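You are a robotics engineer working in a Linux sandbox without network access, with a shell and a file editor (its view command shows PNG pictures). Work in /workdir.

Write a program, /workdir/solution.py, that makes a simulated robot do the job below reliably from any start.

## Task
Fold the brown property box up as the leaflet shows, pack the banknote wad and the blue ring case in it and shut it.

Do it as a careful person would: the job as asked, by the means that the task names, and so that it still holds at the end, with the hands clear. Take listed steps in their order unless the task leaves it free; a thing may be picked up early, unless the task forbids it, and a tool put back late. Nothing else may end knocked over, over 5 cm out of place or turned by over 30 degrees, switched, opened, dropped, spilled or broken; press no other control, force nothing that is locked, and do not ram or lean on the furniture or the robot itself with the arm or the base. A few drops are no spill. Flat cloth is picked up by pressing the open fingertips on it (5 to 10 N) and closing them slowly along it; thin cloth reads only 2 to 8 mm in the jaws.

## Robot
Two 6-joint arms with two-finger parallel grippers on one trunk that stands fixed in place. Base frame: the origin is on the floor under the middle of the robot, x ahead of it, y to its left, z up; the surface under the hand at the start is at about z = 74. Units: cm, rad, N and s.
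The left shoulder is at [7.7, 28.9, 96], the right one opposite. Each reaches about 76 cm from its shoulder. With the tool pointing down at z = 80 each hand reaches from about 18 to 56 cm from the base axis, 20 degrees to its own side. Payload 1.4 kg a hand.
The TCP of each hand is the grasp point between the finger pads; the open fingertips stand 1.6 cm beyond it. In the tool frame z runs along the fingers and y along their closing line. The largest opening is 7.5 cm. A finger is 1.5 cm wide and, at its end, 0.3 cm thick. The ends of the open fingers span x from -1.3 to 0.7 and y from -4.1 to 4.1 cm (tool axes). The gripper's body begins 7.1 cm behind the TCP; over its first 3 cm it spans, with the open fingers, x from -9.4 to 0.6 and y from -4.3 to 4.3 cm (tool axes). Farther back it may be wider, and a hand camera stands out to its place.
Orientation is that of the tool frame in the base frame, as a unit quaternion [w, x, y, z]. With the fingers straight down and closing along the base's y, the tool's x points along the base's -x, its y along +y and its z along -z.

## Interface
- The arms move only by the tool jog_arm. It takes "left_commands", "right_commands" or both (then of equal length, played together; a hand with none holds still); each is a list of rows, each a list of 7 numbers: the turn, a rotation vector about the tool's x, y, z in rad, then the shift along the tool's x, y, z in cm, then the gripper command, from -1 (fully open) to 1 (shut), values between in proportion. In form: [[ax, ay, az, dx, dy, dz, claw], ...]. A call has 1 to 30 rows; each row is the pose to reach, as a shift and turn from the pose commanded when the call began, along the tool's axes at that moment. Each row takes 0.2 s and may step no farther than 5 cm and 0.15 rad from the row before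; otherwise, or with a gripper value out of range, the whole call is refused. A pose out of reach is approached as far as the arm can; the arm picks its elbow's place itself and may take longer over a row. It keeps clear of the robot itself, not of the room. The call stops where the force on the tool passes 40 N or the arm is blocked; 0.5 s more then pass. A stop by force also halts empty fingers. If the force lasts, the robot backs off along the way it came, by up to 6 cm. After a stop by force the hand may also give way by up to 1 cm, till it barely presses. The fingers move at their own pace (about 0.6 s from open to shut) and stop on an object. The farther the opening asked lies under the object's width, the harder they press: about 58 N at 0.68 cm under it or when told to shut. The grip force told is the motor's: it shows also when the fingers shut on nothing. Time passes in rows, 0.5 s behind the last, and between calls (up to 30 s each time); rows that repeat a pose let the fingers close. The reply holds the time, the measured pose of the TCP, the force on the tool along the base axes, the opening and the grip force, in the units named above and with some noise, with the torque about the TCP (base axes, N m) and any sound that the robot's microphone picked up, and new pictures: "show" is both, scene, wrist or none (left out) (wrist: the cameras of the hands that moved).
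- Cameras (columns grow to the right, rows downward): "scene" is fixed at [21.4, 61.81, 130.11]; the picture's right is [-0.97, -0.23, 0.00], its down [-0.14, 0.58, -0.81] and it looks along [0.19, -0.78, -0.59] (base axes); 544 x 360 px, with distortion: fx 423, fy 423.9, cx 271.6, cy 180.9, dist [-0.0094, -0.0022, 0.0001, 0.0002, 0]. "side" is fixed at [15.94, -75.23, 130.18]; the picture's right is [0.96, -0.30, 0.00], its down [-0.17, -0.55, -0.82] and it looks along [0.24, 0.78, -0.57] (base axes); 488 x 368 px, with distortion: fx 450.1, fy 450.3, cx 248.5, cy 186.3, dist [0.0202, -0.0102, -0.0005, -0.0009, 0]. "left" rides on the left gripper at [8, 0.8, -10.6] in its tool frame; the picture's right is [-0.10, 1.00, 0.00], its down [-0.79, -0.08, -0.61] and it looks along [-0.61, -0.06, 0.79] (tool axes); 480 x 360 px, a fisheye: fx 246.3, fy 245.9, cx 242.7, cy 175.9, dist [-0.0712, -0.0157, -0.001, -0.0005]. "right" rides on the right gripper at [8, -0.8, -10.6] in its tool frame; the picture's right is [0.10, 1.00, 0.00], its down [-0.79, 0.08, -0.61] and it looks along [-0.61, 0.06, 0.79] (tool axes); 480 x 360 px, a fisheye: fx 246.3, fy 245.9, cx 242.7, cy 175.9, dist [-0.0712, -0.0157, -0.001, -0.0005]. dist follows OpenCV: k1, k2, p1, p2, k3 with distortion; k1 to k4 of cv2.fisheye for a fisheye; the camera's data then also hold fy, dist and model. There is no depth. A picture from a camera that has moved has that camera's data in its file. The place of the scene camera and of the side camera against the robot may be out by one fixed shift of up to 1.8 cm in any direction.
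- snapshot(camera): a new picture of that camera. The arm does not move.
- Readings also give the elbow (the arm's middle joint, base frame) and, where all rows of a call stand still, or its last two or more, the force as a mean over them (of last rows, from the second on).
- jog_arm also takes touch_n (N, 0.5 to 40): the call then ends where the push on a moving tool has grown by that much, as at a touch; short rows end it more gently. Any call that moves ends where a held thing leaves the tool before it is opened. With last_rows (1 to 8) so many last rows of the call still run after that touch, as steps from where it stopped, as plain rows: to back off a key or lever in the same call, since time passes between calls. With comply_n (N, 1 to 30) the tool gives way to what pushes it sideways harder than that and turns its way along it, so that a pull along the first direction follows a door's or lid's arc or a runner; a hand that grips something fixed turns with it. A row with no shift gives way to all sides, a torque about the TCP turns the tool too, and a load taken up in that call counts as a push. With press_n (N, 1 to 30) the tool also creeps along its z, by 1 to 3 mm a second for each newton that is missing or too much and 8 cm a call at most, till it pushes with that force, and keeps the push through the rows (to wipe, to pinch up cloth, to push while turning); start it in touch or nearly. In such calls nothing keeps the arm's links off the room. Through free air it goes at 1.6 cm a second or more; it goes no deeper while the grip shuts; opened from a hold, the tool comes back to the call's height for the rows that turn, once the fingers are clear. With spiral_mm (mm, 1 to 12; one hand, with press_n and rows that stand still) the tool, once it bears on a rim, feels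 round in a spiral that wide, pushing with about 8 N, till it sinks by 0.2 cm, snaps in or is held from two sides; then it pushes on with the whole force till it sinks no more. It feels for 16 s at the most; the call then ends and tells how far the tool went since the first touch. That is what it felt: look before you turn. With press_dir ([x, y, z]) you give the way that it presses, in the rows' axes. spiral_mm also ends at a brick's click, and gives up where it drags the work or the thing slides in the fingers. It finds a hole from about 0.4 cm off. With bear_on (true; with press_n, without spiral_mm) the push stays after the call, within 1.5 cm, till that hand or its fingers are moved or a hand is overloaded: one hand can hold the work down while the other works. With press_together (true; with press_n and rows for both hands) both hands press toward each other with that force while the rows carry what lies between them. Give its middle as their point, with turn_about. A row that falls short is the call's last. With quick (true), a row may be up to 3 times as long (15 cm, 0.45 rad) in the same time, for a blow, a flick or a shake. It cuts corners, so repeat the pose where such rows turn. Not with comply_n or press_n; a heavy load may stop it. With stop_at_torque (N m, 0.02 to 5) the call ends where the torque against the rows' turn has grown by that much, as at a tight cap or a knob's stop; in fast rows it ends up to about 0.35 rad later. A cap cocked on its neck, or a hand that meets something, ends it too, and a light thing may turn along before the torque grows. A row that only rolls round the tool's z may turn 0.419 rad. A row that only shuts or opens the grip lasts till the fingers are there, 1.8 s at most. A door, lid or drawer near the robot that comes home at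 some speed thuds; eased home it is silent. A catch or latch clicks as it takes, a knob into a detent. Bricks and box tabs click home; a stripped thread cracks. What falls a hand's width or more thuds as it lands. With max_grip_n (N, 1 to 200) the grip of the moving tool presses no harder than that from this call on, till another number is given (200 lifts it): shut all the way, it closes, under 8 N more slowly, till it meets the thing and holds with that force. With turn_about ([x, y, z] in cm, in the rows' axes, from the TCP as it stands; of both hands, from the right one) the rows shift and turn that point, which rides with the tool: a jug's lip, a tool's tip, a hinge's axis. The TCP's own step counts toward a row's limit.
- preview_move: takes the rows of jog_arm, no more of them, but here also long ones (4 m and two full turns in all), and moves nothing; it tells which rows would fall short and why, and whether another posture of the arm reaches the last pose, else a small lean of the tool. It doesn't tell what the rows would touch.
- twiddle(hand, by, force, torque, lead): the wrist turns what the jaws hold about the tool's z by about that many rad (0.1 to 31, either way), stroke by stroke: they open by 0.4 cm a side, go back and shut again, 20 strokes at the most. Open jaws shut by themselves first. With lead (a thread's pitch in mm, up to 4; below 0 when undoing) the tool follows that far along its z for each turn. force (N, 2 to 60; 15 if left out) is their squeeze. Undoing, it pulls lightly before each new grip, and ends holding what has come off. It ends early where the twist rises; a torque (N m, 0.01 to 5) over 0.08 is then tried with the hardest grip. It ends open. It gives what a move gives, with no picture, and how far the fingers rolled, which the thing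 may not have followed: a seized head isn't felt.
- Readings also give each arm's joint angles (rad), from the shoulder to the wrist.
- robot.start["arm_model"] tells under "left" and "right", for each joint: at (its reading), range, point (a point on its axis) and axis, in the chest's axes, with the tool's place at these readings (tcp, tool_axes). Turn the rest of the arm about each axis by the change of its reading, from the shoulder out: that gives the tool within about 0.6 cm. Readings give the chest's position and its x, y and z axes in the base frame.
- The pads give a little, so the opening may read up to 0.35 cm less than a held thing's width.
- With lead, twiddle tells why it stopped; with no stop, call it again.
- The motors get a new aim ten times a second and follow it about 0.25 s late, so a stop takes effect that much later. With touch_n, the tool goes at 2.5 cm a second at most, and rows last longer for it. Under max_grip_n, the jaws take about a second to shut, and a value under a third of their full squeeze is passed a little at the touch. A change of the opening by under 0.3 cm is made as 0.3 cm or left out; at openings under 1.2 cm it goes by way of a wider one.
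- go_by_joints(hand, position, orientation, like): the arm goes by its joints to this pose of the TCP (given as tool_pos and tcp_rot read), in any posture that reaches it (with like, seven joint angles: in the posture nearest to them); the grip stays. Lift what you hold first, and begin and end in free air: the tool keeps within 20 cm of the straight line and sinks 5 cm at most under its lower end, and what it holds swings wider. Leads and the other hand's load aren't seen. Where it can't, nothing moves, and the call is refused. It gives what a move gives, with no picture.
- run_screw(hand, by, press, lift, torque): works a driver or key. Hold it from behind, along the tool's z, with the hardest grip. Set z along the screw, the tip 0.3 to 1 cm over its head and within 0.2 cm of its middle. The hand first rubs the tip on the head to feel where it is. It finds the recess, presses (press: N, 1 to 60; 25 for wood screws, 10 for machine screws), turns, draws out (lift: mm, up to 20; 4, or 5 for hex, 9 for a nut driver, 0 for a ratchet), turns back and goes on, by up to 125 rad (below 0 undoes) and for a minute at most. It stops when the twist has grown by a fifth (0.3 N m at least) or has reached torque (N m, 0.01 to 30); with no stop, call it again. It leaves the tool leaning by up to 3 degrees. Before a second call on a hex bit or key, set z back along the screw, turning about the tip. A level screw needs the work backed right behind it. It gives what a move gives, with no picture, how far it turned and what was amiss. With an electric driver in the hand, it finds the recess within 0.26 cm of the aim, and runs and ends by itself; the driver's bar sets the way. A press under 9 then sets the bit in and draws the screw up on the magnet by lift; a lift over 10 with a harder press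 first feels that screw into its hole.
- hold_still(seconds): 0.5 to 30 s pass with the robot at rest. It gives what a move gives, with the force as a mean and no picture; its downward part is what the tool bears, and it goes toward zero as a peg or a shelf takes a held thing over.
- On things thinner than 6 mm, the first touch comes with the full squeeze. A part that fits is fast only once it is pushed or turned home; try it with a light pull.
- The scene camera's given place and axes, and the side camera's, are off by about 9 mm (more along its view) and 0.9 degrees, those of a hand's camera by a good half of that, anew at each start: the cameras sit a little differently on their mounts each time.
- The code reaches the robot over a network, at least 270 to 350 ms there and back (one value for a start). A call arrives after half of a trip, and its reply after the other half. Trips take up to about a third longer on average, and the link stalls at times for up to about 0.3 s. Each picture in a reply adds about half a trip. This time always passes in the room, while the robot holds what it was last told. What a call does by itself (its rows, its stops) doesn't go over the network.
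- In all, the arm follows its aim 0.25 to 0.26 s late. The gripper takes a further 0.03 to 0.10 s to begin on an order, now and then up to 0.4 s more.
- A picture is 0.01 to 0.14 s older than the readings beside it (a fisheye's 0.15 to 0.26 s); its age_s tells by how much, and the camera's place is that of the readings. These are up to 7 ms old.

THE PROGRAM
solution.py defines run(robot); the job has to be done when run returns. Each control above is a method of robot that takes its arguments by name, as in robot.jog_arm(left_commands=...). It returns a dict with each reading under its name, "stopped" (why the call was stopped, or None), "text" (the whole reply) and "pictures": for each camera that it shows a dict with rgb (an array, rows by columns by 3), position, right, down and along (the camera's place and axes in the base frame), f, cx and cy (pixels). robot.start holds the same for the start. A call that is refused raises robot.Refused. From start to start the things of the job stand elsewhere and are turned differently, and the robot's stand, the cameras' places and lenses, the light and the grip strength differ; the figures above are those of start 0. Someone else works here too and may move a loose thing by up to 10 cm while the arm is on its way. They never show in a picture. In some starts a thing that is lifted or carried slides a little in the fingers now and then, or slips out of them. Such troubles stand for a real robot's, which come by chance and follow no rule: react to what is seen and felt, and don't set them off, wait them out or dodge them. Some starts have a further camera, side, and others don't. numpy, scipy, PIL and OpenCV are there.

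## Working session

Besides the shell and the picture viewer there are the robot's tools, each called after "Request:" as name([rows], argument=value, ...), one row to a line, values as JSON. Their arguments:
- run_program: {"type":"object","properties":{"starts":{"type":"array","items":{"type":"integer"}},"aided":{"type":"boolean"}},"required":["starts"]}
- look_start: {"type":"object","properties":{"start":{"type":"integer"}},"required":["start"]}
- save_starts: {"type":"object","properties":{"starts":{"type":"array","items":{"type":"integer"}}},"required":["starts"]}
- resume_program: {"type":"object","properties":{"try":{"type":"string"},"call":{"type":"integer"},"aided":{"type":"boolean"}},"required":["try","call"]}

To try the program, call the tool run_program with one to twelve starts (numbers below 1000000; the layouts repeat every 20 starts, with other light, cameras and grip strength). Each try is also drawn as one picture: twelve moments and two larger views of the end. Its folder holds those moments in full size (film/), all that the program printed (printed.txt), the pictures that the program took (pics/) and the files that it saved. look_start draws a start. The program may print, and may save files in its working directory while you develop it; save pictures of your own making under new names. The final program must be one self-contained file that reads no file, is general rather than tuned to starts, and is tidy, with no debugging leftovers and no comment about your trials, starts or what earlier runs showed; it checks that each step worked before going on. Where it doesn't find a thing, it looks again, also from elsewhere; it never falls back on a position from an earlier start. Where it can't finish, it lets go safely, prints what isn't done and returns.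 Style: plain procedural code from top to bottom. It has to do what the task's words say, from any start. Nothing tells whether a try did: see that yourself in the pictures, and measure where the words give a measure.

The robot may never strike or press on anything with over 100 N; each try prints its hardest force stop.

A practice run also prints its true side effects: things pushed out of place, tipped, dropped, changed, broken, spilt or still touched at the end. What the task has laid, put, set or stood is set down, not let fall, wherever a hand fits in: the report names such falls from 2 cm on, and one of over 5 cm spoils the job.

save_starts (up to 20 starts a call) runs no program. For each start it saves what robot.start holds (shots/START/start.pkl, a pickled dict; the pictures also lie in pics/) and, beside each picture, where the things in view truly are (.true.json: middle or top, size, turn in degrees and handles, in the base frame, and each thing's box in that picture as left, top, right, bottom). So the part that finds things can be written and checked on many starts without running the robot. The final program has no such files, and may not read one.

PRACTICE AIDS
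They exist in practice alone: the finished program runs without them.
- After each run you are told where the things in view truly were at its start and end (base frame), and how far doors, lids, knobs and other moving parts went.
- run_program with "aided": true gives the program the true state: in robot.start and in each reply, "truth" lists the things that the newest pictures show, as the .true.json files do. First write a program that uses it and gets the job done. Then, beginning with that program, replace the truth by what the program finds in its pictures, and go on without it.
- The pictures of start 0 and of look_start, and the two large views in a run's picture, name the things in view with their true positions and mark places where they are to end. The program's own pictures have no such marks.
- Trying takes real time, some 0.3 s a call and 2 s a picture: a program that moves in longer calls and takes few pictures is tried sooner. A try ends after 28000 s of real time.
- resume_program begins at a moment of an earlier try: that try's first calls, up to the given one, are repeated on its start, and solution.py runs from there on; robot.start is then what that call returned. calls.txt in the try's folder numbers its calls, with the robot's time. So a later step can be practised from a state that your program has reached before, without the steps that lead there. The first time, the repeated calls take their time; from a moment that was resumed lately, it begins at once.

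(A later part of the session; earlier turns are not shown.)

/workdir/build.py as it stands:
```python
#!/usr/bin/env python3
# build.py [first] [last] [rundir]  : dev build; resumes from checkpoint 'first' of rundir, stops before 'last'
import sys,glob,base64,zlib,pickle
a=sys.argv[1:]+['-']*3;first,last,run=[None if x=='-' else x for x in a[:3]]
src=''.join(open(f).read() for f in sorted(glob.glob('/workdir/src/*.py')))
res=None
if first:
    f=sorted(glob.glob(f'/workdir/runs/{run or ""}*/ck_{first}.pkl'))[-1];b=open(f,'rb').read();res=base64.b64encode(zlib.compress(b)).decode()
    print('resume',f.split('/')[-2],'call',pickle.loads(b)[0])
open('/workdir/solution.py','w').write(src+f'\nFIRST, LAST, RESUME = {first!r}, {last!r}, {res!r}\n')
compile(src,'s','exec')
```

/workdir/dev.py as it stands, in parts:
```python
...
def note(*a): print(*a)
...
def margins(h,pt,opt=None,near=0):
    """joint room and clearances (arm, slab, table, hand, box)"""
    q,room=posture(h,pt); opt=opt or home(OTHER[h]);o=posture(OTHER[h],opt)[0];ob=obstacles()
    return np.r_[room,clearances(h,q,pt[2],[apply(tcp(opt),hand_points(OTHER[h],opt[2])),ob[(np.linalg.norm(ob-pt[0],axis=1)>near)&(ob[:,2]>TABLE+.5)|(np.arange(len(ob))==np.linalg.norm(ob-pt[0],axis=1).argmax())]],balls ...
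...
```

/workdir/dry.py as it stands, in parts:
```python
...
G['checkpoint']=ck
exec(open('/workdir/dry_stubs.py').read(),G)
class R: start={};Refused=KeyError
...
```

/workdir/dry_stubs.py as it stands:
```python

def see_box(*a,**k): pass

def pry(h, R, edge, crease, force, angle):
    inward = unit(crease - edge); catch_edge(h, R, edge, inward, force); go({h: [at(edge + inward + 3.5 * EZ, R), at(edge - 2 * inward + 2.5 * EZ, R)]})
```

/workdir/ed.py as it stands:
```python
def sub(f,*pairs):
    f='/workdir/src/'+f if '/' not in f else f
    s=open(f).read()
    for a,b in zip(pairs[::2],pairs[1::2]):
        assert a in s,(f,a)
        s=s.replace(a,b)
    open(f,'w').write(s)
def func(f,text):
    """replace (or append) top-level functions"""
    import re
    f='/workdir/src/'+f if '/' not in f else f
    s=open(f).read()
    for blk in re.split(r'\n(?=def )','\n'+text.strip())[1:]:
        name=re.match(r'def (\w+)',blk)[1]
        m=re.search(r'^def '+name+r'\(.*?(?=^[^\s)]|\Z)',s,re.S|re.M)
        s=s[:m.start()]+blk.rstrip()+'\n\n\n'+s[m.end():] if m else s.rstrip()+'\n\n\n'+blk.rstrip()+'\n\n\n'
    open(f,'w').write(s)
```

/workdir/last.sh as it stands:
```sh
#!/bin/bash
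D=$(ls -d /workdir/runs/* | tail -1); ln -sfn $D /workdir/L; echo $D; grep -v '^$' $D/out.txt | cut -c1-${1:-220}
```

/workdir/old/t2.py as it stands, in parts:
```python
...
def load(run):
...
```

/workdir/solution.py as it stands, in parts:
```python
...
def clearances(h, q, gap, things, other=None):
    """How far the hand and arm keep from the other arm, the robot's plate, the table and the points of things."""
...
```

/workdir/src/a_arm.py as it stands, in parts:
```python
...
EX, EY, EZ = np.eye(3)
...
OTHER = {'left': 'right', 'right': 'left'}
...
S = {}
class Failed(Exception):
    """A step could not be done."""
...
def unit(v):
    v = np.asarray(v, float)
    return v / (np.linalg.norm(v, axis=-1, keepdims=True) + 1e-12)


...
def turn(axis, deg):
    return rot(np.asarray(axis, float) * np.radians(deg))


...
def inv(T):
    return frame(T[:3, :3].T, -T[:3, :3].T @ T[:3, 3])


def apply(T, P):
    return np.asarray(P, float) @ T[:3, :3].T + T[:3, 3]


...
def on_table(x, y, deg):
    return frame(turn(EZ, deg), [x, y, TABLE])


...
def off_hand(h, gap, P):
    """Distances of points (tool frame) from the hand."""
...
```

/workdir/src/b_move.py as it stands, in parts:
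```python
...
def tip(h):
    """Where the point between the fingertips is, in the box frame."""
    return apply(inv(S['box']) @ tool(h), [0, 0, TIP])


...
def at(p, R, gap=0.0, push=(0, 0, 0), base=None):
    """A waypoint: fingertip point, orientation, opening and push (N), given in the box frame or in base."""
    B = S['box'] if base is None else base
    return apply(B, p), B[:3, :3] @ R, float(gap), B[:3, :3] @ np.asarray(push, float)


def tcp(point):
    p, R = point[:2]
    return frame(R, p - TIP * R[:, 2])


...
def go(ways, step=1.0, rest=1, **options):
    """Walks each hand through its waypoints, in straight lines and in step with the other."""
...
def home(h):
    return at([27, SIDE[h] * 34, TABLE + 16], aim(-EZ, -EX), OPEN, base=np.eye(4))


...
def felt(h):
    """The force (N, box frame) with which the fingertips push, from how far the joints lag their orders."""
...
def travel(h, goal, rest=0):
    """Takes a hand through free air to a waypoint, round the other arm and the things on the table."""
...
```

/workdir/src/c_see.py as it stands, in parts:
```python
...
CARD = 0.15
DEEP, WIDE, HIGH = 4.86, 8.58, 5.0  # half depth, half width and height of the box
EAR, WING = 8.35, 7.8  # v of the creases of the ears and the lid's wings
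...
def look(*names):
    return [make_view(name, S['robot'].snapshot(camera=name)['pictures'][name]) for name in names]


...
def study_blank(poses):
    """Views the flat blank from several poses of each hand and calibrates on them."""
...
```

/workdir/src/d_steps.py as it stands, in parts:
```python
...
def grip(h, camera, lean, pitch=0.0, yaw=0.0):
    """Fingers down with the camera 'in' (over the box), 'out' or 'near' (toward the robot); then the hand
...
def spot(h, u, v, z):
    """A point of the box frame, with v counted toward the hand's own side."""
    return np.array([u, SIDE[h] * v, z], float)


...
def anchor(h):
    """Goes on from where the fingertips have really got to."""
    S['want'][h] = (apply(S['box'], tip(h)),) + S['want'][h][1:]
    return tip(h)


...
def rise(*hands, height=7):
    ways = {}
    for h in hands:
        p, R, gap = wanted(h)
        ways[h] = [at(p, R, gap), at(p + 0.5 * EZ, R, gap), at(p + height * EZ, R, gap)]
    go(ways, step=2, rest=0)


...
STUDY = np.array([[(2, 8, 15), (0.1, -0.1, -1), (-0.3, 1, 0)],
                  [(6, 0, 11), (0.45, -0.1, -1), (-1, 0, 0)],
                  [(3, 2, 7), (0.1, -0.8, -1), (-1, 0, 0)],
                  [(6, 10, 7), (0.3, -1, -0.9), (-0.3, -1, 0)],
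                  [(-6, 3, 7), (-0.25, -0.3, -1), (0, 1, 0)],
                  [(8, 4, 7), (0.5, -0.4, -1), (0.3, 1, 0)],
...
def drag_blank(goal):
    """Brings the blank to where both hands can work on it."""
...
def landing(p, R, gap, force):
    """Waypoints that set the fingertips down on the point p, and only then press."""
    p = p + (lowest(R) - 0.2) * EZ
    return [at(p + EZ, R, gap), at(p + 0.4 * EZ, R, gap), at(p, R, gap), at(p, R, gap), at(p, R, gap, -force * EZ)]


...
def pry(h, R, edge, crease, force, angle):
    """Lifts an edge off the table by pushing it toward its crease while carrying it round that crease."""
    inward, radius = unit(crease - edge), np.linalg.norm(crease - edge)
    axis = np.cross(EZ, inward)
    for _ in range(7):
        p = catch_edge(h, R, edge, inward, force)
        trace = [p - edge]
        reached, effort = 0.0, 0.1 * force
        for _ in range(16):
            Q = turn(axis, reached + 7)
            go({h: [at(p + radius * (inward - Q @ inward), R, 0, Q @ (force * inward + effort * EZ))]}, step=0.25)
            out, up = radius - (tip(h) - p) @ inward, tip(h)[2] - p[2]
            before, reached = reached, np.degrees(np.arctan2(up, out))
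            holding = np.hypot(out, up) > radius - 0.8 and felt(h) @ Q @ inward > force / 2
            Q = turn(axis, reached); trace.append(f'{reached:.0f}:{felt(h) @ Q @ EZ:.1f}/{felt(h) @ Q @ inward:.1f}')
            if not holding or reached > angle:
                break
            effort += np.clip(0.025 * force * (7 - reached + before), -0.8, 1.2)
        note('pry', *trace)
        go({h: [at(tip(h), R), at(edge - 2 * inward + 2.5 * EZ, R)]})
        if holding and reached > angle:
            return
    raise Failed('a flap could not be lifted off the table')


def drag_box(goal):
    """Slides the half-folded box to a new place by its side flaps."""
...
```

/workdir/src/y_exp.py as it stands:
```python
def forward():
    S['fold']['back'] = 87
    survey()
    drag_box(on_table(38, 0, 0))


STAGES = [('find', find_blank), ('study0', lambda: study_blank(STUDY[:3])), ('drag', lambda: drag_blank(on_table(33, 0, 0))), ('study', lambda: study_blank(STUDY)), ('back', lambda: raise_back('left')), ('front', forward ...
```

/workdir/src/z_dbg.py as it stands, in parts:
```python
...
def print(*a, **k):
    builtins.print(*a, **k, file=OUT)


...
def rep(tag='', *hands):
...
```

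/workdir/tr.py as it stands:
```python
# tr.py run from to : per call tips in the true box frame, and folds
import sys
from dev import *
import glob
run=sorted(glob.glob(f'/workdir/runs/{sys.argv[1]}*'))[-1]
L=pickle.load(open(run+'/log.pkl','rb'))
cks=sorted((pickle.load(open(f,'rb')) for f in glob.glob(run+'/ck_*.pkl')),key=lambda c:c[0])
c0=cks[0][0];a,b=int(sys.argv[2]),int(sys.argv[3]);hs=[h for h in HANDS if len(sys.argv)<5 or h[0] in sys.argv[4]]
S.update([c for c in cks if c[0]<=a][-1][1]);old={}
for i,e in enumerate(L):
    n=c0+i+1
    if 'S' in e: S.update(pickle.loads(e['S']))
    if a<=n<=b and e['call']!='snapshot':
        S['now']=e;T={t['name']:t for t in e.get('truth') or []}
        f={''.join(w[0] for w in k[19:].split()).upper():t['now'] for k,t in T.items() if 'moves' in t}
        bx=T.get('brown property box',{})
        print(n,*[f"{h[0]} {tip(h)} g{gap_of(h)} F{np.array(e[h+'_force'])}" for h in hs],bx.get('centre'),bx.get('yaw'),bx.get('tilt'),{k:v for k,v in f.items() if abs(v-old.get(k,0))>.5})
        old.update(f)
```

```bash
cd /workdir && cat > t.py <<'EOF'
from dev import *
S.update(pickle.load(open('L/ck_front2.pkl','rb'))[1])
res=[]
ls=[at(spot('left',pu,2.3,pz),grip('left','out',38,-3)) for pu,pz in ((-10.2,0.1),(-9,3.5))]+[at(spot('left',-1.5,6,2.3),grip('left','near',55,30))]
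wall=apply(S['box'],[(-DEEP-5*np.cos(np.radians(a)),v,5*np.sin(np.radians(a))) for a in (110,130,140,150) for v in np.arange(-10,10.1,1)])
for cam,lean,pitch,yaw,u in product(('out','near'),(25,35,45),(0,10,20,30),(-20,0,20,40),(1.5,2.5)):
  r=at(spot('right',u,1.5,0.15),grip('right',cam,lean,pitch,yaw),0)
  m=np.r_[np.min([margins('right',r,l,5) for l in ls],0),off_hand('right',0,apply(inv(tcp(r)),wall)).min()]
  res.append((min(m[0]*10,m[1],m[2]-2,(m[3]+.5)*30,m[4],m[5]+1.,m[6]+.3),(cam,lean,pitch,yaw,u),m))
for r in sorted(res,key=lambda r:-r[0])[:12]: print(*r)
EOF
python3 t.py
```

```text
1.0 ('out', 45, 0, -20, 2.5) [ 0.7   6.94 21.03 -0.27  3.52  0.    2.49]
1.0 ('near', 25, 0, -20, 2.5) [ 0.72 10.05 16.99  0.02  7.02  0.    2.56]
1.0 ('near', 35, 0, -20, 1.5) [ 0.81 10.27 16.63 -0.02  7.2   0.    1.73]
1.0 ('near', 35, 0, -20, 2.5) [ 0.76 10.78 17.63 -0.02  8.09  0.    2.71]
1.0 ('near', 35, 0, 0, 1.5) [ 0.95  9.   13.36 -0.02  6.8   0.    1.43]
1.0 ('near', 35, 0, 0, 2.5) [ 0.95  9.09 14.36 -0.02  7.46  0.    2.43]
1.0 ('near', 35, 0, 20, 2.5) [ 1.09  5.72 12.12 -0.02  3.86  0.    0.8 ]
1.0 ('near', 35, 10, -20, 1.5) [ 0.92  9.8  14.17 -0.11  6.27  0.    1.38]
1.0 ('near', 35, 10, -20, 2.5) [ 0.92 10.63 15.17 -0.11  7.09  0.    2.35]
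1.0 ('near', 35, 10, 0, 1.5) [ 1.06  8.65 11.09 -0.11  5.42  0.    0.73]
1.0 ('near', 35, 10, 0, 2.5) [ 1.05  8.54 12.09 -0.11  6.23  0.    1.7 ]
1.0 ('near', 35, 20, -20, 1.5) [ 0.98  8.9  11.95 -0.19  5.49  0.    0.88]
```

```bash
cd /workdir && cat > /tmp/e.py <<'EOF'
import sys; sys.path.insert(0,'/workdir')
from ed import *
func('d_steps.py', '''
def pin(h, u, v, R, gap=0, force=18, above=3):
    """Holds the card down on the table with the fingertips."""
    p = spot(h, u, v, CARD)
    travel(h, at(p + above * EZ, R, gap))
    go({h: landing(p, R, gap, force)}, step=2)


def lift_lid(h):
    o = OTHER[h]
    see_box()
    travel(h, home(h))
    pin(o, 14.5, 5, grip(o, 'out', 40, 10), 6, 16)
    see_box()
    pry(h, grip(h, 'near', -3, 20), spot(h, 15.7, 12, 0), spot(h, 15.7, WING, 0), 8, 25)
    rise(o, height=3)
    see_box('scene', 'side', h, o)
    pin(o, -1, 4, grip(o, 'out', 40, 5), 4, 16)
    R = grip(h, 'near', 62, 22)
    travel(h, at(spot(h, 16.3, 14, 1.5), R))
    go({h: [at(spot(h, 16.3, 13, 0.4), R), at(spot(h, 16.3, 9.8, 0.4), R)]})
    rep('under', h)
    for a in (5, 10, 20, 40, 60, 80, 90):
        R = grip(h, 'near', min(62 + 1.2 * a, 82), 18)
        go({h: [at(spot(h, DEEP, 9.2, 0) + turn(-EY, a) @ [11.4, 0, 0.5], R)]}); rep(f'p {a} {felt(h)}')
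    go({h: [at(spot(h, DEEP, 9.2, 0) + turn(-EY, a) @ [11.4, 0, 0.5], R) for a in (75, 55, 30)] + [at(spot(h, 14, 16, 7), R)]}, step=2)
    see_box('scene', 'side', h, o)
    rise(o, height=3)


def raise_back(h):
    o = OTHER[h]
    pin(o, 0, 16.5, grip(o, 'out', 45), 7, 18)
    travel(h, at(spot(h, 12, 15, 4), grip(h, 'near', 75, 20)))
    for a, r in ((25, 8), (65, 8), (90, 7), (120, 5.5), (145, 4.5), (160, 4.2), (170, 4.2)):
        R = grip(h, 'near', np.interp(a, [90, 145], [75, 62]), np.interp(a, [35, 90], [20, 0]))
        go({h: [at(spot(h, DEEP + r * np.cos(np.radians(a)), 6.5, r * np.sin(np.radians(a))), R)]}); rep(f'p {a} {felt(h)}')
    p = spot(h, 0.8, 6.5, 0.55)
    go({h: [at(p, R, 0, -5 * EZ)]}); rep('press', h)
    look('scene', 'side')
    for a, r in ((160, 4.2), (120, 4.2), (90, 4.2), (50, 4.2)):
        go({h: [at(spot(h, DEEP + r * np.cos(np.radians(a)), 6.5, r * np.sin(np.radians(a))), R)]}); rep(f'p {a} {felt(h)}')
    go({h: [at(spot(h, 8, 16, 4), R)]}, step=2)
    see_box('scene', 'side', h, o)
    rise(o)


def raise_front(h):
    o = OTHER[h]
    pin(o, 2.3, 0.5, grip(o, 'near', 38, 14), 0, 20)
    see_box()
    pry(h, grip(h, 'out', 35, -3), spot(h, -9.86, 2.3, 0), spot(h, -DEEP, 2.3, 0), 12, 40)
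    see_box()
    R = grip(h, 'out', 35, 22)
    travel(h, at(spot(h, -11.5, 5, 2), R))
    for u, z in ((-11, 0.6), (-9.6, 0.8), (-8.3, 1.8), (-6.7, 2.8), (-4.9, 3.4), (-3, 3.3), (-1.8, 2.8)):
        go({h: [at(spot(h, u, 5, z), R)]}); rep(f'p {u} {felt(h)}', h)
    for force in (2, 4, 6):
        go({h: [at(spot(h, -1.4, 5, 2.3), R, 0, force * unit([0.5, 0, -1]))]}); rep(f'press {felt(h)}', h)
    look('scene', 'side')
    go({h: [at(spot(h, u, 5, z), R) for u, z in ((-3, 3.3), (-4.9, 3.4), (-7.5, 3.4), (-8, 7))]})
    see_box('scene', 'side', h, o)
    travel(h, home(h))
    rise(o)
''')
sub('d_steps.py', """        trace = [p - edge]
""", """        trace = [p - edge]
        if np.linalg.norm(p - edge) > 2:
            raise Failed('the fingertips did not get to the edge')
""")
open('/workdir/src/y_exp.py','w').write('''def forward():
    drag_box(on_table(38, 0, 0))


STAGES = [('find', find_blank), ('study0', lambda: study_blank(STUDY[:3])), ('drag', lambda: drag_blank(on_table(33, 0, 0))), ('study', lambda: study_blank(STUDY)),
          ('back', lambda: lift_lid('left')), ('forward', forward), ('front', lambda: raise_front('left')), ('back2', lambda: raise_back('left')), ('ears', fold_ears), ('sides', None)]
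''')
sub('/workdir/dry_stubs.py', "def see_box(*a,**k): pass", """def see_box(*a,**k):
    n=sys._getframe(1).f_code.co_name
    if len(a)>2: S['fold'].update({'lift_lid':{'back':40} if S['want']['left'][0][2]>79 else {},'raise_front':{'front':85},'raise_back':{'back':85}}.get(n,{}))""")
EOF
python3 /tmp/e.py && ./build.py back ears 017 && ./dry.py
```

```text
resume 017_start13 call 60
('l', 'travel:425<raise_front:943') room*10,arm,slab,table,hand,box [2.62 9.18 1.52 1.57 6.09 4.63]
('l', 'raise_front:945') room*10,arm,slab,table,hand,box [2.64 8.1  0.9  0.17 5.79 4.03]
('l', 'raise_back:852') room*10,arm,slab,table,hand,box [ 2.65 24.86 11.14  0.46 22.41  0.  ]
('l', 'raise_back:854') room*10,arm,slab,table,hand,box [ 4.92 24.86 11.18  0.29 22.56  0.4 ]
('l', 'raise_back:857') room*10,arm,slab,table,hand,box [ 4.83 24.86 11.28  0.73 22.56  0.  ]
('l', 'raise_back:858') room*10,arm,slab,table,hand,box [ 4.6  27.71 18.1   3.11 24.79  0.33]
 dry done
```

```bash
cd /workdir && python3 -c "
from ed import *
sub('d_steps.py', \"R = grip(h, 'out', 35, 22)\", \"R = grip(h, 'out', 35, 15)\", \"        go({h: [at(spot(h, u, 5, z), R)]}); rep(f'p {u}\", \"        R = grip(h, 'out', 35, np.interp(u, [-11, -5], [15, 28]))\n        go({h: [at(spot(h, u, 5, z), R)]}); rep(f'p {u}\")" && ./build.py back ears 017 && ./dry.py
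```

```text
resume 017_start13 call 60
('l', 'raise_back:852') room*10,arm,slab,table,hand,box [ 2.65 24.86 11.14  0.46 22.41  0.  ]
('l', 'raise_back:854') room*10,arm,slab,table,hand,box [ 4.92 24.86 11.18  0.29 22.56  0.4 ]
('l', 'raise_back:857') room*10,arm,slab,table,hand,box [ 4.83 24.86 11.28  0.73 22.56  0.  ]
('l', 'raise_back:858') room*10,arm,slab,table,hand,box [ 4.6  27.71 18.1   3.11 24.79  0.33]
 dry done
```

Request:
resume_program(try="017_start13", call=60, aided=true)

```text
start 13: the program ran to its end; ended at 243 s after 56 calls; force stops 0; side effects: property box is still touched; picture: runs/032_start13/film.png
truly, at the start (base frame, cm): brown property box middle [31.1, -2.1, 74.1], turned -105.0 degrees; banknote wad middle [44.8, 27.8, 74.9], turned 92.0 degrees; brown property box inside top [31.5, -2.2, 74.2], turned -105.0 degrees; blue ring case middle [43.9, -28.7, 75.2], turned 85.0 degrees; brown property box right back ear middle [35.4, -14.0, 74.1], turned to 0.0 degrees (shut 90.0, open 0.0); brown property box right lid wing middle [42.9, -15.1, 74.1], turned to 0.0 degrees (shut 90.0, open 0.0); brown property box right inner wall middle [26.9, -18.0, 74.1], turned to -0.0 degrees (shut 90.0, open 0.0); brown property box right wall top middle [27.6, -15.5, 74.1], turned to -0.0 degrees (shut 90.0, open 0.0); brown property box right outer wall middle [28.3, -12.8, 74.1], turned to -0.0 degrees (shut 90.0, open 0.0); brown property box left front ear middle [26.8, 9.8, 74.1], turned to -0.0 degrees (shut 90.0, open 0.0); brown property box left outer wall middle [33.9, 8.7, 74.1], turned to -0.0 degrees (shut 90.0, open 0.0); brown property box left wall top middle [34.6, 11.3, 74.1], turned to -0.0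 degrees (shut 90.0, open 0.0); brown property box back wall middle [38.2, -3.9, 74.1], turned to -0.0 degrees (shut 90.0, open 0.0); brown property box lid middle [45.2, -5.8, 74.1], turned to -0.0 degrees (shut 90.0, open 0.0); brown property box front wall middle [24.0, -0.2, 74.1], turned to 0.0 degrees (shut 90.0, open 0.0); brown property box left inner wall middle [35.3, 13.9, 74.1], turned to -0.0 degrees (shut 90.0, open 0.0)
truly, at the end (base frame, cm): brown property box middle [39.6, 0.4, 74.1], turned -97.0 degrees; banknote wad middle [44.8, 27.8, 74.9], turned 92.0 degrees; brown property box inside top [40.0, 0.3, 74.2], turned -97.0 degrees; blue ring case middle [43.9, -28.7, 75.2], turned 85.0 degrees; brown property box back wall middle [46.9, -0.5, 74.1], turned to 0.0 degrees (shut 90.0, open 0.0); brown property box front wall middle [32.3, 1.3, 74.1], turned to 0.0 degrees (shut 90.0, open 0.0); brown property box right outer wall middle [38.2, -10.6, 74.1], turned to 0.1 degrees (shut 90.0, open 0.0); brown property box right back ear middle [45.4, -10.8, 74.1], turned to 0.2 degrees (shut 90.0, open 0.0); brown property box left outer wall middle [40.9, 11.4, 74.1], turned to 0.2 degrees (shut 90.0, open 0.0); brown property box left front ear middle [33.7, 11.6, 74.1], turned to 0.2 degrees (shut 90.0, open 0.0); brown property box right wall top middle [37.9, -13.3, 74.1], turned to 0.1 degrees (shut 90.0, open 0.0); brown property box right front ear middle [31.2, -9.1, 74.1], turned to 0.1 degrees (shut 90.0, open 0.0); brown property box left back ear middle [48.0, 9.9, 74.1], turned to 0.1 degrees (shut 90.0, open 0.0); brown property box left wall top middle [41.3, 14.1, 74.1], turned to 0.2 degrees (shut 90.0, open 0.0); brown property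 box lid middle [54.1, -1.4, 74.1], turned to -0.0 degrees (shut 90.0, open 0.0); brown property box right inner wall middle [37.6, -16.0, 74.1], turned to -0.0 degrees (shut 90.0, open 0.0)
truly, parts that move: brown property box right back ear turns from 90 (shut) to 0 (open) degrees: 0 at the start, 0 to 0.2 on the way, 0.2 at the end; brown property box right lid wing turns from 90 (shut) to 0 (open) degrees: 0 at the start, 0 to 0.2 on the way, 0.2 at the end; brown property box right inner wall turns from 90 (shut) to 0 (open) degrees: -0 at the start, -0 to -0 on the way, -0 at the end; brown property box right wall top turns from 90 (shut) to 0 (open) degrees: -0 at the start, -0 to 0.1 on the way, 0.1 at the end; brown property box right outer wall turns from 90 (shut) to 0 (open) degrees: -0 at the start, -0 to 0.1 on the way, 0.1 at the end; brown property box left front ear turns from 90 (shut) to 0 (open) degrees: -0 at the start, -0 to 0.2 on the way, 0.2 at the end; brown property box left outer wall turns from 90 (shut) to 0 (open) degrees: -0 at the start, -0 to 0.2 on the way, 0.2 at the end; brown property box left wall top turns from 90 (shut) to 0 (open) degrees: -0 at the start, -0 to 0.2 on the way, 0.2 at the end
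```

```bash
cd /workdir && ./last.sh
```

```text
/workdir/runs/032_start13
[60] == before back
[60] see box [33.1, 0.8, 74.1] y-3 t0 
[63] see box [33.3, 0.9, 74.1] y-2 t0 
[73] pry [-0.29  0.1   0.11] 3:0.2/8.3 12:1.0/8.3 15:1.5/8.0 21:1.9/8.2 26:3.2/7.5
[79] see box [33.4, 1.0, 74.1] y-3 t0 LW=5.8
[83] under box [33.7, 0.8, 74.1] y-5 t0 LW=0 | l tip [17.14 10.99  0.33] err [ 0.84  1.19 -0.07] gap 0.0
[84] p 5 [ 0.54 -2.4  -0.56] box [33.7, 0.7, 74.1] y-6 t0 LW=4.9
[85] p 10 [ 0.25 -0.74  0.36] 
[86] p 20 [ 0.11 -0.24  0.83] box [33.7, 0.8, 74.1] y-6 t0 
[87] p 40 [ 0.55 -0.56  1.27] 
[88] p 60 [ 0.72 -0.72  1.59] 
[89] p 80 [ 0.69 -0.87  1.55] 
[90] p 90 [ 0.49 -0.63  1.12] 
[95] see 
[96] after back box [33.7, 0.9, 74.1] y-6 t0 
[96] == before forward
[100] lags {'left': array([-0.14, -0.1 , -0.  ]), 'right': array([ 0.15,  0.05, -0.  ])} box [38.0, 0.6, 74.1] y-2 t0 
[102] see 
[102] after forward 
[102] == before front
[104] see 
[110] pry [0.77 0.48 0.  ] 132:5.0/1.0
pry:899 < raise_front:940 < <lambda>:987 Failed('the fingertips did not get to the edge')
[116] cpu 2.26
```

```bash
cd /workdir && python3 tr.py 032 103 116
```

```text
103 l [ 2.62 11.26  3.23] g0.0 F[-1.3  0.2 -3.2] r [ 7.42 -0.37  3.67] g0.0 F[-4.4 -3.4  1.7] [38.0, 0.6, 74.1] -92.0 0 {}
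104 l [ 2.62 11.26  3.23] g0.0 F[-1.  -0.3 -2.1] r [ 7.07 -0.82  0.09] g0.0 F[-1.2 -1.  24.7] [38.0, 0.6, 74.1] -92.0 0 {}
105 l [-6.23  1.82  2.74] g0.0 F[ 1.3 -1.5 -1.5] r [ 7.08 -0.78  0.12] g0.0 F[-1.  -1.2 24.7] [38.0, 0.6, 74.1] -92.0 0 {}
106 l [-6.67  1.63  0.11] g0.0 F[1.8 2.  7.3] r [ 7.08 -0.78  0.12] g0.0 F[-0.5 -0.6 23.6] [38.0, 0.6, 74.1] -92.0 0 {}
107 l [-5.27  1.66  0.21] g0.0 F[-5.   2.3  1.8] r [ 7.08 -0.78  0.12] g0.0 F[-0.4 -1.6 24.6] [38.0, 0.6, 74.1] -92.0 0 {}
108 l [-5.25  1.83  0.11] g0.0 F[-6.8  1.9  3. ] r [ 7.07 -0.77  0.13] g0.0 F[-0.7 -1.4 25.2] [38.0, 0.6, 74.1] -92.0 0 {}
109 l [-3.68  2.27  0.2 ] g0.0 F[-12.1   2.9   0.9] r [ 7.81 -1.01  0.17] g0.0 F[ 1.  -2.2 23.6] [39.0, 0.4, 74.1] -95.0 0 {}
110 l [5.59 0.57 5.18] g0.0 F[ 1.7 -0.4 -1.3] r [ 8.21 -1.15  0.2 ] g0.0 F[-0.2 -3.3 24.3] [39.6, 0.4, 74.1] -97.0 0 {}
111 l [-7.39  1.71  2.46] g0.0 F[ 2.9 -2.4 -2.6] r [ 8.18 -1.17  0.11] g0.0 F[-0.5 -2.4 22.8] [39.6, 0.4, 74.1] -97.0 0 {}
112 l [-6.29  1.83  2.59] g0.0 F[-5.3  2.9  2.2] r [ 8.21 -1.15  0.14] g0.0 F[-0.8 -2.7 22.5] [39.6, 0.4, 74.1] -97.0 0 {}
113 l [-6.49  1.81  0.09] g0.0 F[ 0.5 -0.9  5.1] r [ 8.21 -1.15  0.14] g0.0 F[ 0.  -2.6 22.8] [39.6, 0.4, 74.1] -97.0 0 {}
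114 l [-4.62  1.65  0.35] g0.0 F[-3.3  1.   0.8] r [ 8.21 -1.15  0.14] g0.0 F[ 0.3 -2.7 23.8] [39.6, 0.4, 74.1] -97.0 0 {}
115 l [-2.06  1.43  0.82] g0.0 F[-1.8  0.3  2.3] r [ 8.21 -1.15  0.14] g0.0 F[-0.3 -3.2 23.4] [39.6, 0.4, 74.1] -97.0 0 {}
116 l [6.68 0.6  4.01] g0.0 F[-2.5  1.9  0.7] r [ 8.21 -1.15  0.14] g0.0 F[-0.4 -3.3 22.7] [39.6, 0.4, 74.1] -97.0 0 {}
```

```bash
cd /workdir
grep -l "pad" runs/0*/solution.py | head; grep -h "pry" runs/02[0-9]*/out.txt | cut -c1-200 | head -40
```

```text
runs/007_start1/solution.py
runs/011_start11/solution.py
runs/017_start13/solution.py
[70] pry
```

```bash
cd /workdir && for r in runs/018* runs/019* runs/02[0-8]*; do echo "== $r"; grep -n "catch_edge(h, " $r/solution.py | tail -n +2 | cut -c1-200; done; grep -n "OPEN\|gap" runs/02[1-4]*/solution.py | grep -v "def \|gap_of\|hand_pieces\|view\|waypoint\|swing\|at(p\|options\|moves\|cuts\|home\|return\|OPEN = " | cut -c1-220 | head -20
```

```text
== runs/018_start13
746:    p = catch_edge(h, R, spot(h, 10.5, 9.7, 0), -EX, 0.4)
808:        p = catch_edge(h, R, spot(h, 15.5, 13, 0), spot(h, 0, -1, 0), 0.7, force)
== runs/019_start13
746:    p = catch_edge(h, R, spot(h, 10.5, 9.7, 0), -EX, 0.4)
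807:        p = catch_edge(h, R, spot(h, 15.5, 13, 0), spot(h, 0, -1, 0), 0.7, force)
== runs/020_start13
754:    p = catch_edge(h, R, spot(h, 10.5, 9.7, 0), -EX, 0.4)
815:        p = catch_edge(h, R, spot(h, 21.2, 8.4, 0), spot(h, 0, -1, 0), 0.8, force)
== runs/021_start13
763:    p = catch_edge(h, R, spot(h, 10.5, 9.7, 0), -EX, 0.4)
824:        p = catch_edge(h, R, spot(h, 21.2, 8.4, 0), spot(h, 0, -1, 0), 0.8, force)
== runs/022_start13
763:    p = catch_edge(h, R, spot(h, 10.5, 9.7, 0), -EX, 0.4)
834:    p = catch_edge(h, R, spot(h, -11, 5, 0), EX, 0.8, 7)
== runs/023_start13
835:    p = catch_edge(h, R, spot(h, 10.5, 9.7, 0), -EX, 0.4)
895:    p = catch_edge(h, R, spot(h, -11, 6, 0), EX, 0.8, 7)
== runs/024_start13
835:    p = catch_edge(h, R, spot(h, 10.5, 9.7, 0), -EX, 0.4)
895:    p = catch_edge(h, R, spot(h, -11, 6, 0), EX, 0.8, 7)
== runs/025_start13
834:    p = catch_edge(h, R, spot(h, 15.8, 13, 0), spot(h, 0, -1, 0), 0.7, 5)
908:    p = catch_edge(h, R, spot(h, -11, 6, 0), EX, 0.8, 7)
== runs/026_start13
834:    p = catch_edge(h, R, spot(h, 15.8, 13, 0), spot(h, 0, -1, 0), 0.7, 5)
922:            p = catch_edge(h, R, spot(h, 15.8, 13 - 0.3 * (gap > 0), 0) + off, -V, 0.7, force, gap)
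== runs/027_start13
834:    p = catch_edge(h, R, spot(h, 15.8, 13, 0), spot(h, 0, -1, 0), 0.7, 5)
910:            p = catch_edge(h, R, spot(h, u + 0.3 + 2 * (r > 5), v + 1, 0), -V, 0.7, force)
== runs/028_start13
834:    p = catch_edge(h, R, spot(h, 15.8, 13, 0), spot(h, 0, -1, 0), 0.7, 5)
918:            p = catch_edge(h, R, spot(h, u + 0.3 + 2 * (r > 4.5), v + 1.1, 0), -V, 0.8, force)
runs/021_start13/solution.py:687:    p, R, gap, _ = S['want'][h]
runs/021_start13/solution.py:701:    go({h: landing(p, R, gap, force)}, step=2)
runs/021_start13/solution.py:707:        p, R, gap = wanted(h)
runs/021_start13/solution.py:760:    pin(o, -3.75, 3, OPEN)
runs/021_start13/solution.py:821:    pin(o, -0.5, 1, OPEN, 20)
runs/022_start13/solution.py:687:    p, R, gap, _ = S['want'][h]
runs/022_start13/solution.py:701:    go({h: landing(p, R, gap, force)}, step=2)
runs/022_start13/solution.py:707:        p, R, gap = wanted(h)
runs/022_start13/solution.py:760:    pin(o, -3.75, 3, OPEN)
runs/023_start13/solution.py:396:        route = [(p + np.multiply(shift, [1, SIDE[h], 1]), R, gap, np.zeros(3))
runs/023_start13/solution.py:397:                 for (p, R, gap, _), shift in ((here, first), (goal, second)) if any(shift)] + [goal]
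runs/023_start13/solution.py:759:    p, R, gap, _ = S['want'][h]
runs/023_start13/solution.py:773:    go({h: landing(p, R, gap, force)}, step=2)
runs/023_start13/solution.py:779:        p, R, gap = wanted(h)
runs/023_start13/solution.py:832:    pin(o, -3.75, 3, OPEN)
runs/024_start13/solution.py:396:        route = [(p + np.multiply(shift, [1, SIDE[h], 1]), R, gap, np.zeros(3))
runs/024_start13/solution.py:397:                 for (p, R, gap, _), shift in ((here, first), (goal, second)) if any(shift)] + [goal]
runs/024_start13/solution.py:759:    p, R, gap, _ = S['want'][h]
runs/024_start13/solution.py:773:    go({h: landing(p, R, gap, force)}, step=2)
runs/024_start13/solution.py:779:        p, R, gap = wanted(h)
```

```bash
cd /workdir && sed -n 908,940p runs/026_start13/solution.py | cut -c1-200; cut -c1-260 runs/026_start13/out.txt; cut -c1-300 runs/027_start13/out.txt | head -20
```

```text
        if h == 'left':
            R = grip(h, 'near', 55, 20)
            p = spot(h, 8, 8, CARD)
            travel(h, at(p + 4 * EZ, R))
            go({h: landing(p, R, 0, 5)})
            p = anchor(h)
            for f in (1.5, 3, 4.5, 6, 8):
                go({h: [at(p, R, 0, (-f, 0, -5))]})
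                note('mu', f, felt(h), tip(h) - p)
            anchor(h)
            rise(h)
        for lean, pitch, gap, force in variants:
            R = grip(h, 'near', lean, pitch)
            off = spot(h, 0, -np.cos(np.radians(lean)), np.sin(np.radians(lean))) * gap / 2
            p = catch_edge(h, R, spot(h, 15.8, 13 - 0.3 * (gap > 0), 0) + off, -V, 0.7, force, gap)
            note(lean, pitch, gap, force, p - off, felt(h), W())
            for a in (4, 8, 12, 16, 20, 30, 45):
                Q = turn(SIDE[h] * EX, a)
                go({h: [at(p + 4.2 * (Q @ V - V), R, gap, -np.interp(a, [15, 50], [force, 1]) * Q @ V + 0.5 * EZ)]}, step=0.4)
                w = np.radians(W())
                note(a, W(), felt(h), 'slip', tip(h) - p - 4.2 * ((np.cos(w) - 1) * V + np.sin(w) * EZ))
                if a > 10 and W() < 3: break
            if W() > 25: break
            go({h: [at(spot(h, 14, 14, 3), R, gap)]})
        if W() > 25 and h == 'left':
            for v in (10.5, 9.5, 8.5, 7.5, 8.5, 9.5, 10.5, 11.5, 12.5):
                go({h: [at(spot(h, 15.8, v, 2.5), R)]})
                note(v, felt(h), tip(h), W())
        go({h: [at(spot(h, 12, 14, 5), R, gap)]}); rise(o)
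        travel(h, home(h))


STAGES = [('find', find_blank), ('study0', lambda: study_blank(STUDY[:3])), ('drag', lambda: drag_blank(on_table(33, 0, 0))), ('study', lambda: study_blank(STUDY)), ('back', exp_wing), ('front', None)
[60] == before back
[66] mu 1.5 [-1.51  0.35 -4.95] [ 0.03 -0.08  0.01]
[67] mu 3 [-2.27  0.35 -4.84] [-0.26 -0.19 -0.01]
[68] mu 4.5 [-2.52 -0.43 -6.01] [-0.89 -0.38 -0.04]
[69] mu 6 [-2.56 -0.6  -6.44] [-1.62 -0.53 -0.04]
[70] mu 8 [-2.57 -1.09 -7.45] [-3.21 -0.82 -0.1 ]
[77] -4 10 0 10 [15.69 12.34  0.09] [  0.38 -10.33  -3.35] 0.1
[78] 4 0.2 [ -0.   -10.21  -0.39] slip [-0.05  0.02  0.02]
[79] 8 2.6 [ -0.43 -10.07  -0.36] slip [ 0.18 -0.08  0.12]
[80] 12 2.6 [-0.84 -9.87  0.19] slip [ 0.2  -0.09  0.15]
[87] -4 0 0 10 [15.79 12.28  0.01] [  0.11 -10.27  -2.71] 0.1
[88] 4 0.6 [ -0.24 -10.07   0.36] slip [0.05 0.02 0.03]
[89] 8 2.0 [-0.53 -9.92  0.6 ] slip [ 0.08 -0.03  0.06]
[90] 12 2.1 [-0.73 -9.76  0.97] slip [ 0.13 -0.02  0.09]
[97] -4 0 0 14 [15.76 12.35 -0.02] [  0.16 -14.2   -3.18] -0.0
[98] 4 4.6 [ -1.23 -13.34  -1.13] slip [ 1.14 -0.6   0.12]
[99] 8 5.3 [ -1.6  -13.02  -0.74] slip [ 1.26 -0.68  0.13]
[100] 12 5.6 [ -1.76 -12.75  -0.84] slip [ 1.33 -0.74  0.18]
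[101] 16 7.5 [ -1.74 -12.22  -1.57] slip [ 1.33 -0.76  0.2 ]
[102] 20 8.0 [ -1.94 -10.46  -0.96] slip [ 1.3  -0.83  0.19]
[103] 30 0.2 [0.18 0.01 0.43] slip [-0.21 -4.97  1.27]
[116] 4 10 7.5 4 [ 15.89 -12.59   0.1 ] [ 0.41  4.36 -2.86] 0.2
[117] 4 0.3 [0.26 4.24 0.06] slip [-0.01  0.   -0.  ]
[118] 8 -0.0 [0.07 2.81 0.41] slip [0.03 0.76 0.36]
[119] 12 -0.0 [-0.03  1.01  0.11] slip [0.35 1.98 1.17]
[126] 4 10 7.5 7 [ 15.95 -12.45   0.1 ] [ 0.3   7.25 -2.71] 0.4
[127] 4 0.7 [0.07 7.04 0.09] slip [0.04 0.01 0.07]
[128] 8 0.7 [0.   6.88 0.13] slip [0.02 0.01 0.17]
[129] 12 -0.0 [0.08 0.64 2.53] slip [-0.27  3.63  0.83]
[136] 4 0 7.5 10 [ 16.23 -12.5    0.12] [ 0.5  10.49 -4.17] -0.0
[137] 4 -0.4 [-0.21  9.8  -0.7 ] slip [0.36 0.2  0.12]
[138] 8 -0.4 [-0.33  9.57 -0.64] slip [0.37 0.22 0.14]
[139] 12 1.1 [-0.9   9.01  0.02] slip [0.62 0.34 0.24]
[143] after back t=286 box [34.1, 0.7, 74.1] y-3 t0 lid=0.7
[143] == before front
[143] cpu 2.68
[60] == before back
[69] caught [ 0.5  -6.26 -2.94] t=152 box [33.2, 0.8, 74.1] y-3 t0  | l tip [15.88 12.13  0.15] err [ 0. -0. -0.] gap 0.0
[70] pried [ 0.66 -0.48  0.37] t=155 box [33.2, 0.8, 74.1] y-3 t0 LW=2.7 | l tip [15.54  8.45  2.6 ] err [-0.35 -3.34  0.8 ] gap 0.0
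[71] eased [ 0.32 -0.24 -0.72] t=156 box [33.2, 0.8, 74.1] y-3 t0 LW=2.7 | l tip [15.58  8.38  2.84] err [ 0.04 -0.08  0.24] gap 0.0
[72] free t=159 box [33.2, 0.8, 74.1] y-3 t0 LW=2.7
[81] caught [ 0.27 -6.31 -3.36] t=176 box [33.4, 1.2, 74.1] y-3 t0  | l tip [ 3.14 19.51 -0.16] err [-0.  0.  0.] gap 0.0
[82] pried [ 0.23 -5.61  0.13] t=179 box [33.4, 1.2, 74.1] y-3 t0 LI=10.8 LT=10.6 | l tip [ 3.19 19.06  1.71] err [ 0.05 -0.29  0.18] gap 0.0
[83] on [ 0.06 -0.21 -0.12] t=180 box [33.4, 1.2, 74.1] y-3 t0 LO=1 | l tip [ 3.19 17.22  3.12] err [ 0.05 -1.95  0.77] gap 0.0
[84] on [ 0.41 -0.02  0.36] t=182 box [33.4, 1.2, 74.1] y-3 t0 LO=1 | l tip [ 2.58 17.22  3.82] err [-0.56 -1.69  0.68] gap 0.0
[85] on [ 0.31 -0.97 -0.93] t=183 box [33.4, 1.2, 74.1] y-3 t0 LO=1 | l tip [ 2.7  17.07  4.67] err [-0.45 -1.56  0.82] gap 0.0
[86] eased [ 0.11 -0.27 -0.84] t=185 box [33.4, 1.2, 74.1] y-3 t0 LO=1 | l tip [ 2.73 17.1   4.74] err [0.03 0.03 0.07] gap 0.0
[87] free t=188 box [33.4, 1.2, 74.1] y-3 t0 LO=1
[98] caught [ 0.17  5.91 -2.09] t=217 box [33.4, 1.1, 74.1] y-3 t0 LO=0.8 LW=2.7 | r tip [ 15.75 -11.79   0.23] err [-0.  0.  0.] gap 0.0
[99] pried [0.4  0.54 1.07] t=219 box [33.4, 1.1, 74.1] y-3 t0 LO=0.8 LW=2.7 RW=3.5 | r tip [15.53 -8.25  2.62] err [-0.22  3.2   0.74] gap 0.0
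[100] eased [-0.06  0.36 -0.49] t=221 box [33.4, 1.1, 74.1] y-3 t0 LO=0.8 LW=2.7 RW=3.5 | r tip [15.68 -8.48  2.6 ] err [ 0.14 -0.23 -0.03] gap 0.0
[101] free t=223 box [33.4, 1.1, 74.1] y-3 t0 LO=0.8 LW=2.7 RW=3.5
[110] caught [ 0.15  6.07 -3.53] t=241 box [33.5, 1.0, 74.1] y-3 t0 LO=0.8 | r tip [  3.55 -19.02  -0.06] err [ 0.  0. -0.] gap 0.0
[111] pried [ 0.54  2.2  -2.88] t=243 box [33.5, 1.0, 74.1] y-3 t0 LO=0.8 | r tip [  3.77 -16.78   2.21] err [0.23 2.08 0.58] gap 0.0
[112] on [ 0.09  0.31 -0.36] t=245 box [33.5, 1.0, 74.1] y-3 t0 LO=0.8 | r tip [  3.89 -16.73   3.14] err [0.34 1.94 0.7 ] gap 0.0
[113] on [-0.05  0.16  0.09] t=246 box [33.5, 1.0, 74.1] y-3 t0 LO=0.8 | r tip [  3.46 -16.87   3.96] err [-0.09  1.55  0.72] gap 0.0
```

```bash
cd /workdir && cat > /tmp/e.py <<'EOF'
import sys; sys.path.insert(0,'/workdir')
from ed import *
func('d_steps.py', '''
def braced(h, points):
    """Ways for both hands, by which the holding hand pushes back as hard as this one pushes."""
    p, R, gap, push = S['want'][OTHER[h]]
    return {h: points, OTHER[h]: [(p, R, gap, push * EZ - 0.7 * point[3] * [1, 1, 0]) for point in points]}


def catch_edge(h, R, edge, inward, force):
    """Sets the shut fingertips on the table beside an edge of the card and pushes against that edge."""
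    outside = edge - 1.1 * inward
    travel(h, at(outside + 2.5 * EZ, R))
    go({h: landing(outside, R, 0, 3)})
    p = anchor(h)
    go({h: [at(p, R, 0, -EZ), at(p + 0.8 * inward, R, 0, 2 * inward - EZ)]}, step=0.3)
    for push in (4, force):
        if np.linalg.norm(anchor(h) - edge) > 2:
            return None
        go(braced(h, [at(tip(h), R, 0, push * inward - 2 * EZ)]))
    return anchor(h)


def pry(h, R, edge, crease, force, angle):
    """Lifts an edge off the table by pushing it toward its crease while carrying it round that crease."""
    inward, radius = unit(crease - edge), np.linalg.norm(crease - edge)
    axis = np.cross(EZ, inward)
    for _ in range(4):
        p = catch_edge(h, R, edge, inward, force)
        if p is None:
            raise Failed('the fingertips did not get to the edge')
        trace = [p - edge, felt(h)]
        reached, effort = 0.0, 0.1 * force
        for _ in range(16):
            Q = turn(axis, reached + 7)
            push = force * np.interp(reached, [12, 35], [1, 0.4])
            go(braced(h, [at(p + radius * (inward - Q @ inward), R, 0, Q @ (push * inward + effort * EZ))]), step=0.25)
            out, up = radius - (tip(h) - p) @ inward, tip(h)[2] - p[2]
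            before, reached = reached, np.degrees(np.arctan2(up, out))
            holding = np.hypot(out, up) > radius - 0.8 and felt(h) @ Q @ inward > push / 2
            Q = turn(axis, reached); trace.append(f'{reached:.0f}:{felt(h) @ Q @ EZ:.1f}/{felt(h) @ Q @ inward:.1f}')
            if not holding or reached > angle:
                break
            effort += np.clip(0.025 * force * (7 - reached + before), -0.8, 1.2)
        note('pry', *trace)
        anchor(h) if not holding else None
        go(braced(h, [at(tip(h), R), at(edge - 2 * inward + 2.5 * EZ, R)]))
        if holding and reached > angle:
            return
    raise Failed('a flap could not be lifted off the table')
''')
sub('d_steps.py', "        anchor(h) if not holding else None\n", "", "8, 25)", "8, 30)", "pin(o, 2.3, 0.5, grip(o, 'near', 38, 14), 0, 20)", "pin(o, 0.5, 0, grip(o, 'near', 42, 14), 0, 20)",
"""    R = grip(h, 'out', 35, 15)
""", """

def fold_front(h):
    o = OTHER[h]
    R = grip(h, 'out', 35, 15)
    rise(o, height=1.5)
    pin(o, 2.3, 0, grip(o, 'near', 38, 14), 0, 20, above=1.5)
""")
sub('y_exp.py', "('back2'", "('front2', lambda: fold_front('left')), ('back2'")
EOF
python3 /tmp/e.py && ./build.py back ears 017 && ./dry.py
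```

```text
resume 017_start13 call 60
('l', 'raise_back:854') room*10,arm,slab,table,hand,box [ 2.65 24.86 11.14  0.46 22.41  0.  ]
('l', 'raise_back:856') room*10,arm,slab,table,hand,box [ 4.92 24.86 11.18  0.29 22.56  0.4 ]
('l', 'raise_back:859') room*10,arm,slab,table,hand,box [ 4.83 24.86 11.28  0.73 22.56  0.  ]
('l', 'raise_back:860') room*10,arm,slab,table,hand,box [ 4.6  27.71 18.1   3.11 24.79  0.33]
 dry done
```

Request:
resume_program(try="017_start13", call=60, aided=true)

```text
start 13: the program ran to its end; ended at 337 s after 111 calls; force stops 1, the hardest at 40 N; side effects: property box is still touched; picture: runs/033_start13/film.png
truly, at the start (base frame, cm): brown property box middle [31.1, -2.1, 74.1], turned -105.0 degrees; banknote wad middle [44.8, 27.8, 74.9], turned 92.0 degrees; brown property box inside top [31.5, -2.2, 74.2], turned -105.0 degrees; blue ring case middle [43.9, -28.7, 75.2], turned 85.0 degrees; brown property box right back ear middle [35.4, -14.0, 74.1], turned to 0.0 degrees (shut 90.0, open 0.0); brown property box right lid wing middle [42.9, -15.1, 74.1], turned to 0.0 degrees (shut 90.0, open 0.0); brown property box right inner wall middle [26.9, -18.0, 74.1], turned to -0.0 degrees (shut 90.0, open 0.0); brown property box right wall top middle [27.6, -15.5, 74.1], turned to -0.0 degrees (shut 90.0, open 0.0); brown property box right outer wall middle [28.3, -12.8, 74.1], turned to -0.0 degrees (shut 90.0, open 0.0); brown property box left front ear middle [26.8, 9.8, 74.1], turned to -0.0 degrees (shut 90.0, open 0.0); brown property box left outer wall middle [33.9, 8.7, 74.1], turned to -0.0 degrees (shut 90.0, open 0.0); brown property box left wall top middle [34.6, 11.3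, 74.1], turned to -0.0 degrees (shut 90.0, open 0.0); brown property box back wall middle [38.2, -3.9, 74.1], turned to -0.0 degrees (shut 90.0, open 0.0); brown property box lid middle [45.2, -5.8, 74.1], turned to -0.0 degrees (shut 90.0, open 0.0); brown property box front wall middle [24.0, -0.2, 74.1], turned to 0.0 degrees (shut 90.0, open 0.0); brown property box left inner wall middle [35.3, 13.9, 74.1], turned to -0.0 degrees (shut 90.0, open 0.0)
truly, at the end (base frame, cm): brown property box middle [40.9, 0.3, 74.1], turned -97.0 degrees; banknote wad middle [44.8, 27.8, 74.9], turned 92.0 degrees; brown property box inside top [41.3, 0.3, 74.2], turned -97.0 degrees; blue ring case middle [43.9, -28.7, 75.2], turned 85.0 degrees; brown property box back wall middle [47.7, -0.5, 75.5], turned to 34.0 degrees (shut 90.0, open 0.0); brown property box left front ear middle [35.1, 11.5, 74.7], turned to 0.0 degrees (shut 90.0, open 0.0); brown property box front wall middle [33.7, 1.2, 74.8], turned to 14.8 degrees (shut 90.0, open 0.0); brown property box right outer wall middle [39.5, -10.7, 74.1], turned to 0.2 degrees (shut 90.0, open 0.0); brown property box right back ear middle [46.3, -10.8, 75.4], turned to 0.2 degrees (shut 90.0, open 0.0); brown property box right front ear middle [32.5, -9.1, 74.7], turned to 0.0 degrees (shut 90.0, open 0.0); brown property box left outer wall middle [42.2, 11.4, 74.1], turned to 0.0 degrees (shut 90.0, open 0.0); brown property box right wall top middle [39.2, -13.4, 74.1], turned to 0.1 degrees (shut 90.0, open 0.0); brown property box lid middle [53.7, -1.2, 79.5], turned to -0.0 degrees (shut 90.0, open 0.0); brown property box left back ear middle [48.8, 9.9, 75.4], turned to 0.0 degrees (shut 90.0, open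 0.0); brown property box left wall top middle [42.5, 14.1, 74.1], turned to 0.1 degrees (shut 90.0, open 0.0); brown property box right lid wing middle [52.7, -10.7, 79.6], turned to 0.2 degrees (shut 90.0, open 0.0)
truly, parts that move: brown property box right back ear turns from 90 (shut) to 0 (open) degrees: 0 at the start, 0 to 0.2 on the way, 0.2 at the end; brown property box right lid wing turns from 90 (shut) to 0 (open) degrees: 0 at the start, 0 to 0.2 on the way, 0.2 at the end; brown property box right inner wall turns from 90 (shut) to 0 (open) degrees: -0 at the start, -0 to -0 on the way, -0 at the end; brown property box right wall top turns from 90 (shut) to 0 (open) degrees: -0 at the start, -0 to 0.1 on the way, 0.1 at the end; brown property box right outer wall turns from 90 (shut) to 0 (open) degrees: -0 at the start, -0 to 0.3 on the way, 0.2 at the end; brown property box left front ear turns from 90 (shut) to 0 (open) degrees: -0 at the start, -0 to -0 on the way, 0 at the end; brown property box left outer wall turns from 90 (shut) to 0 (open) degrees: -0 at the start, -0 to -0 on the way, 0 at the end; brown property box left wall top turns from 90 (shut) to 0 (open) degrees: -0 at the start, -0 to 0.1 on the way, 0.1 at the end
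```

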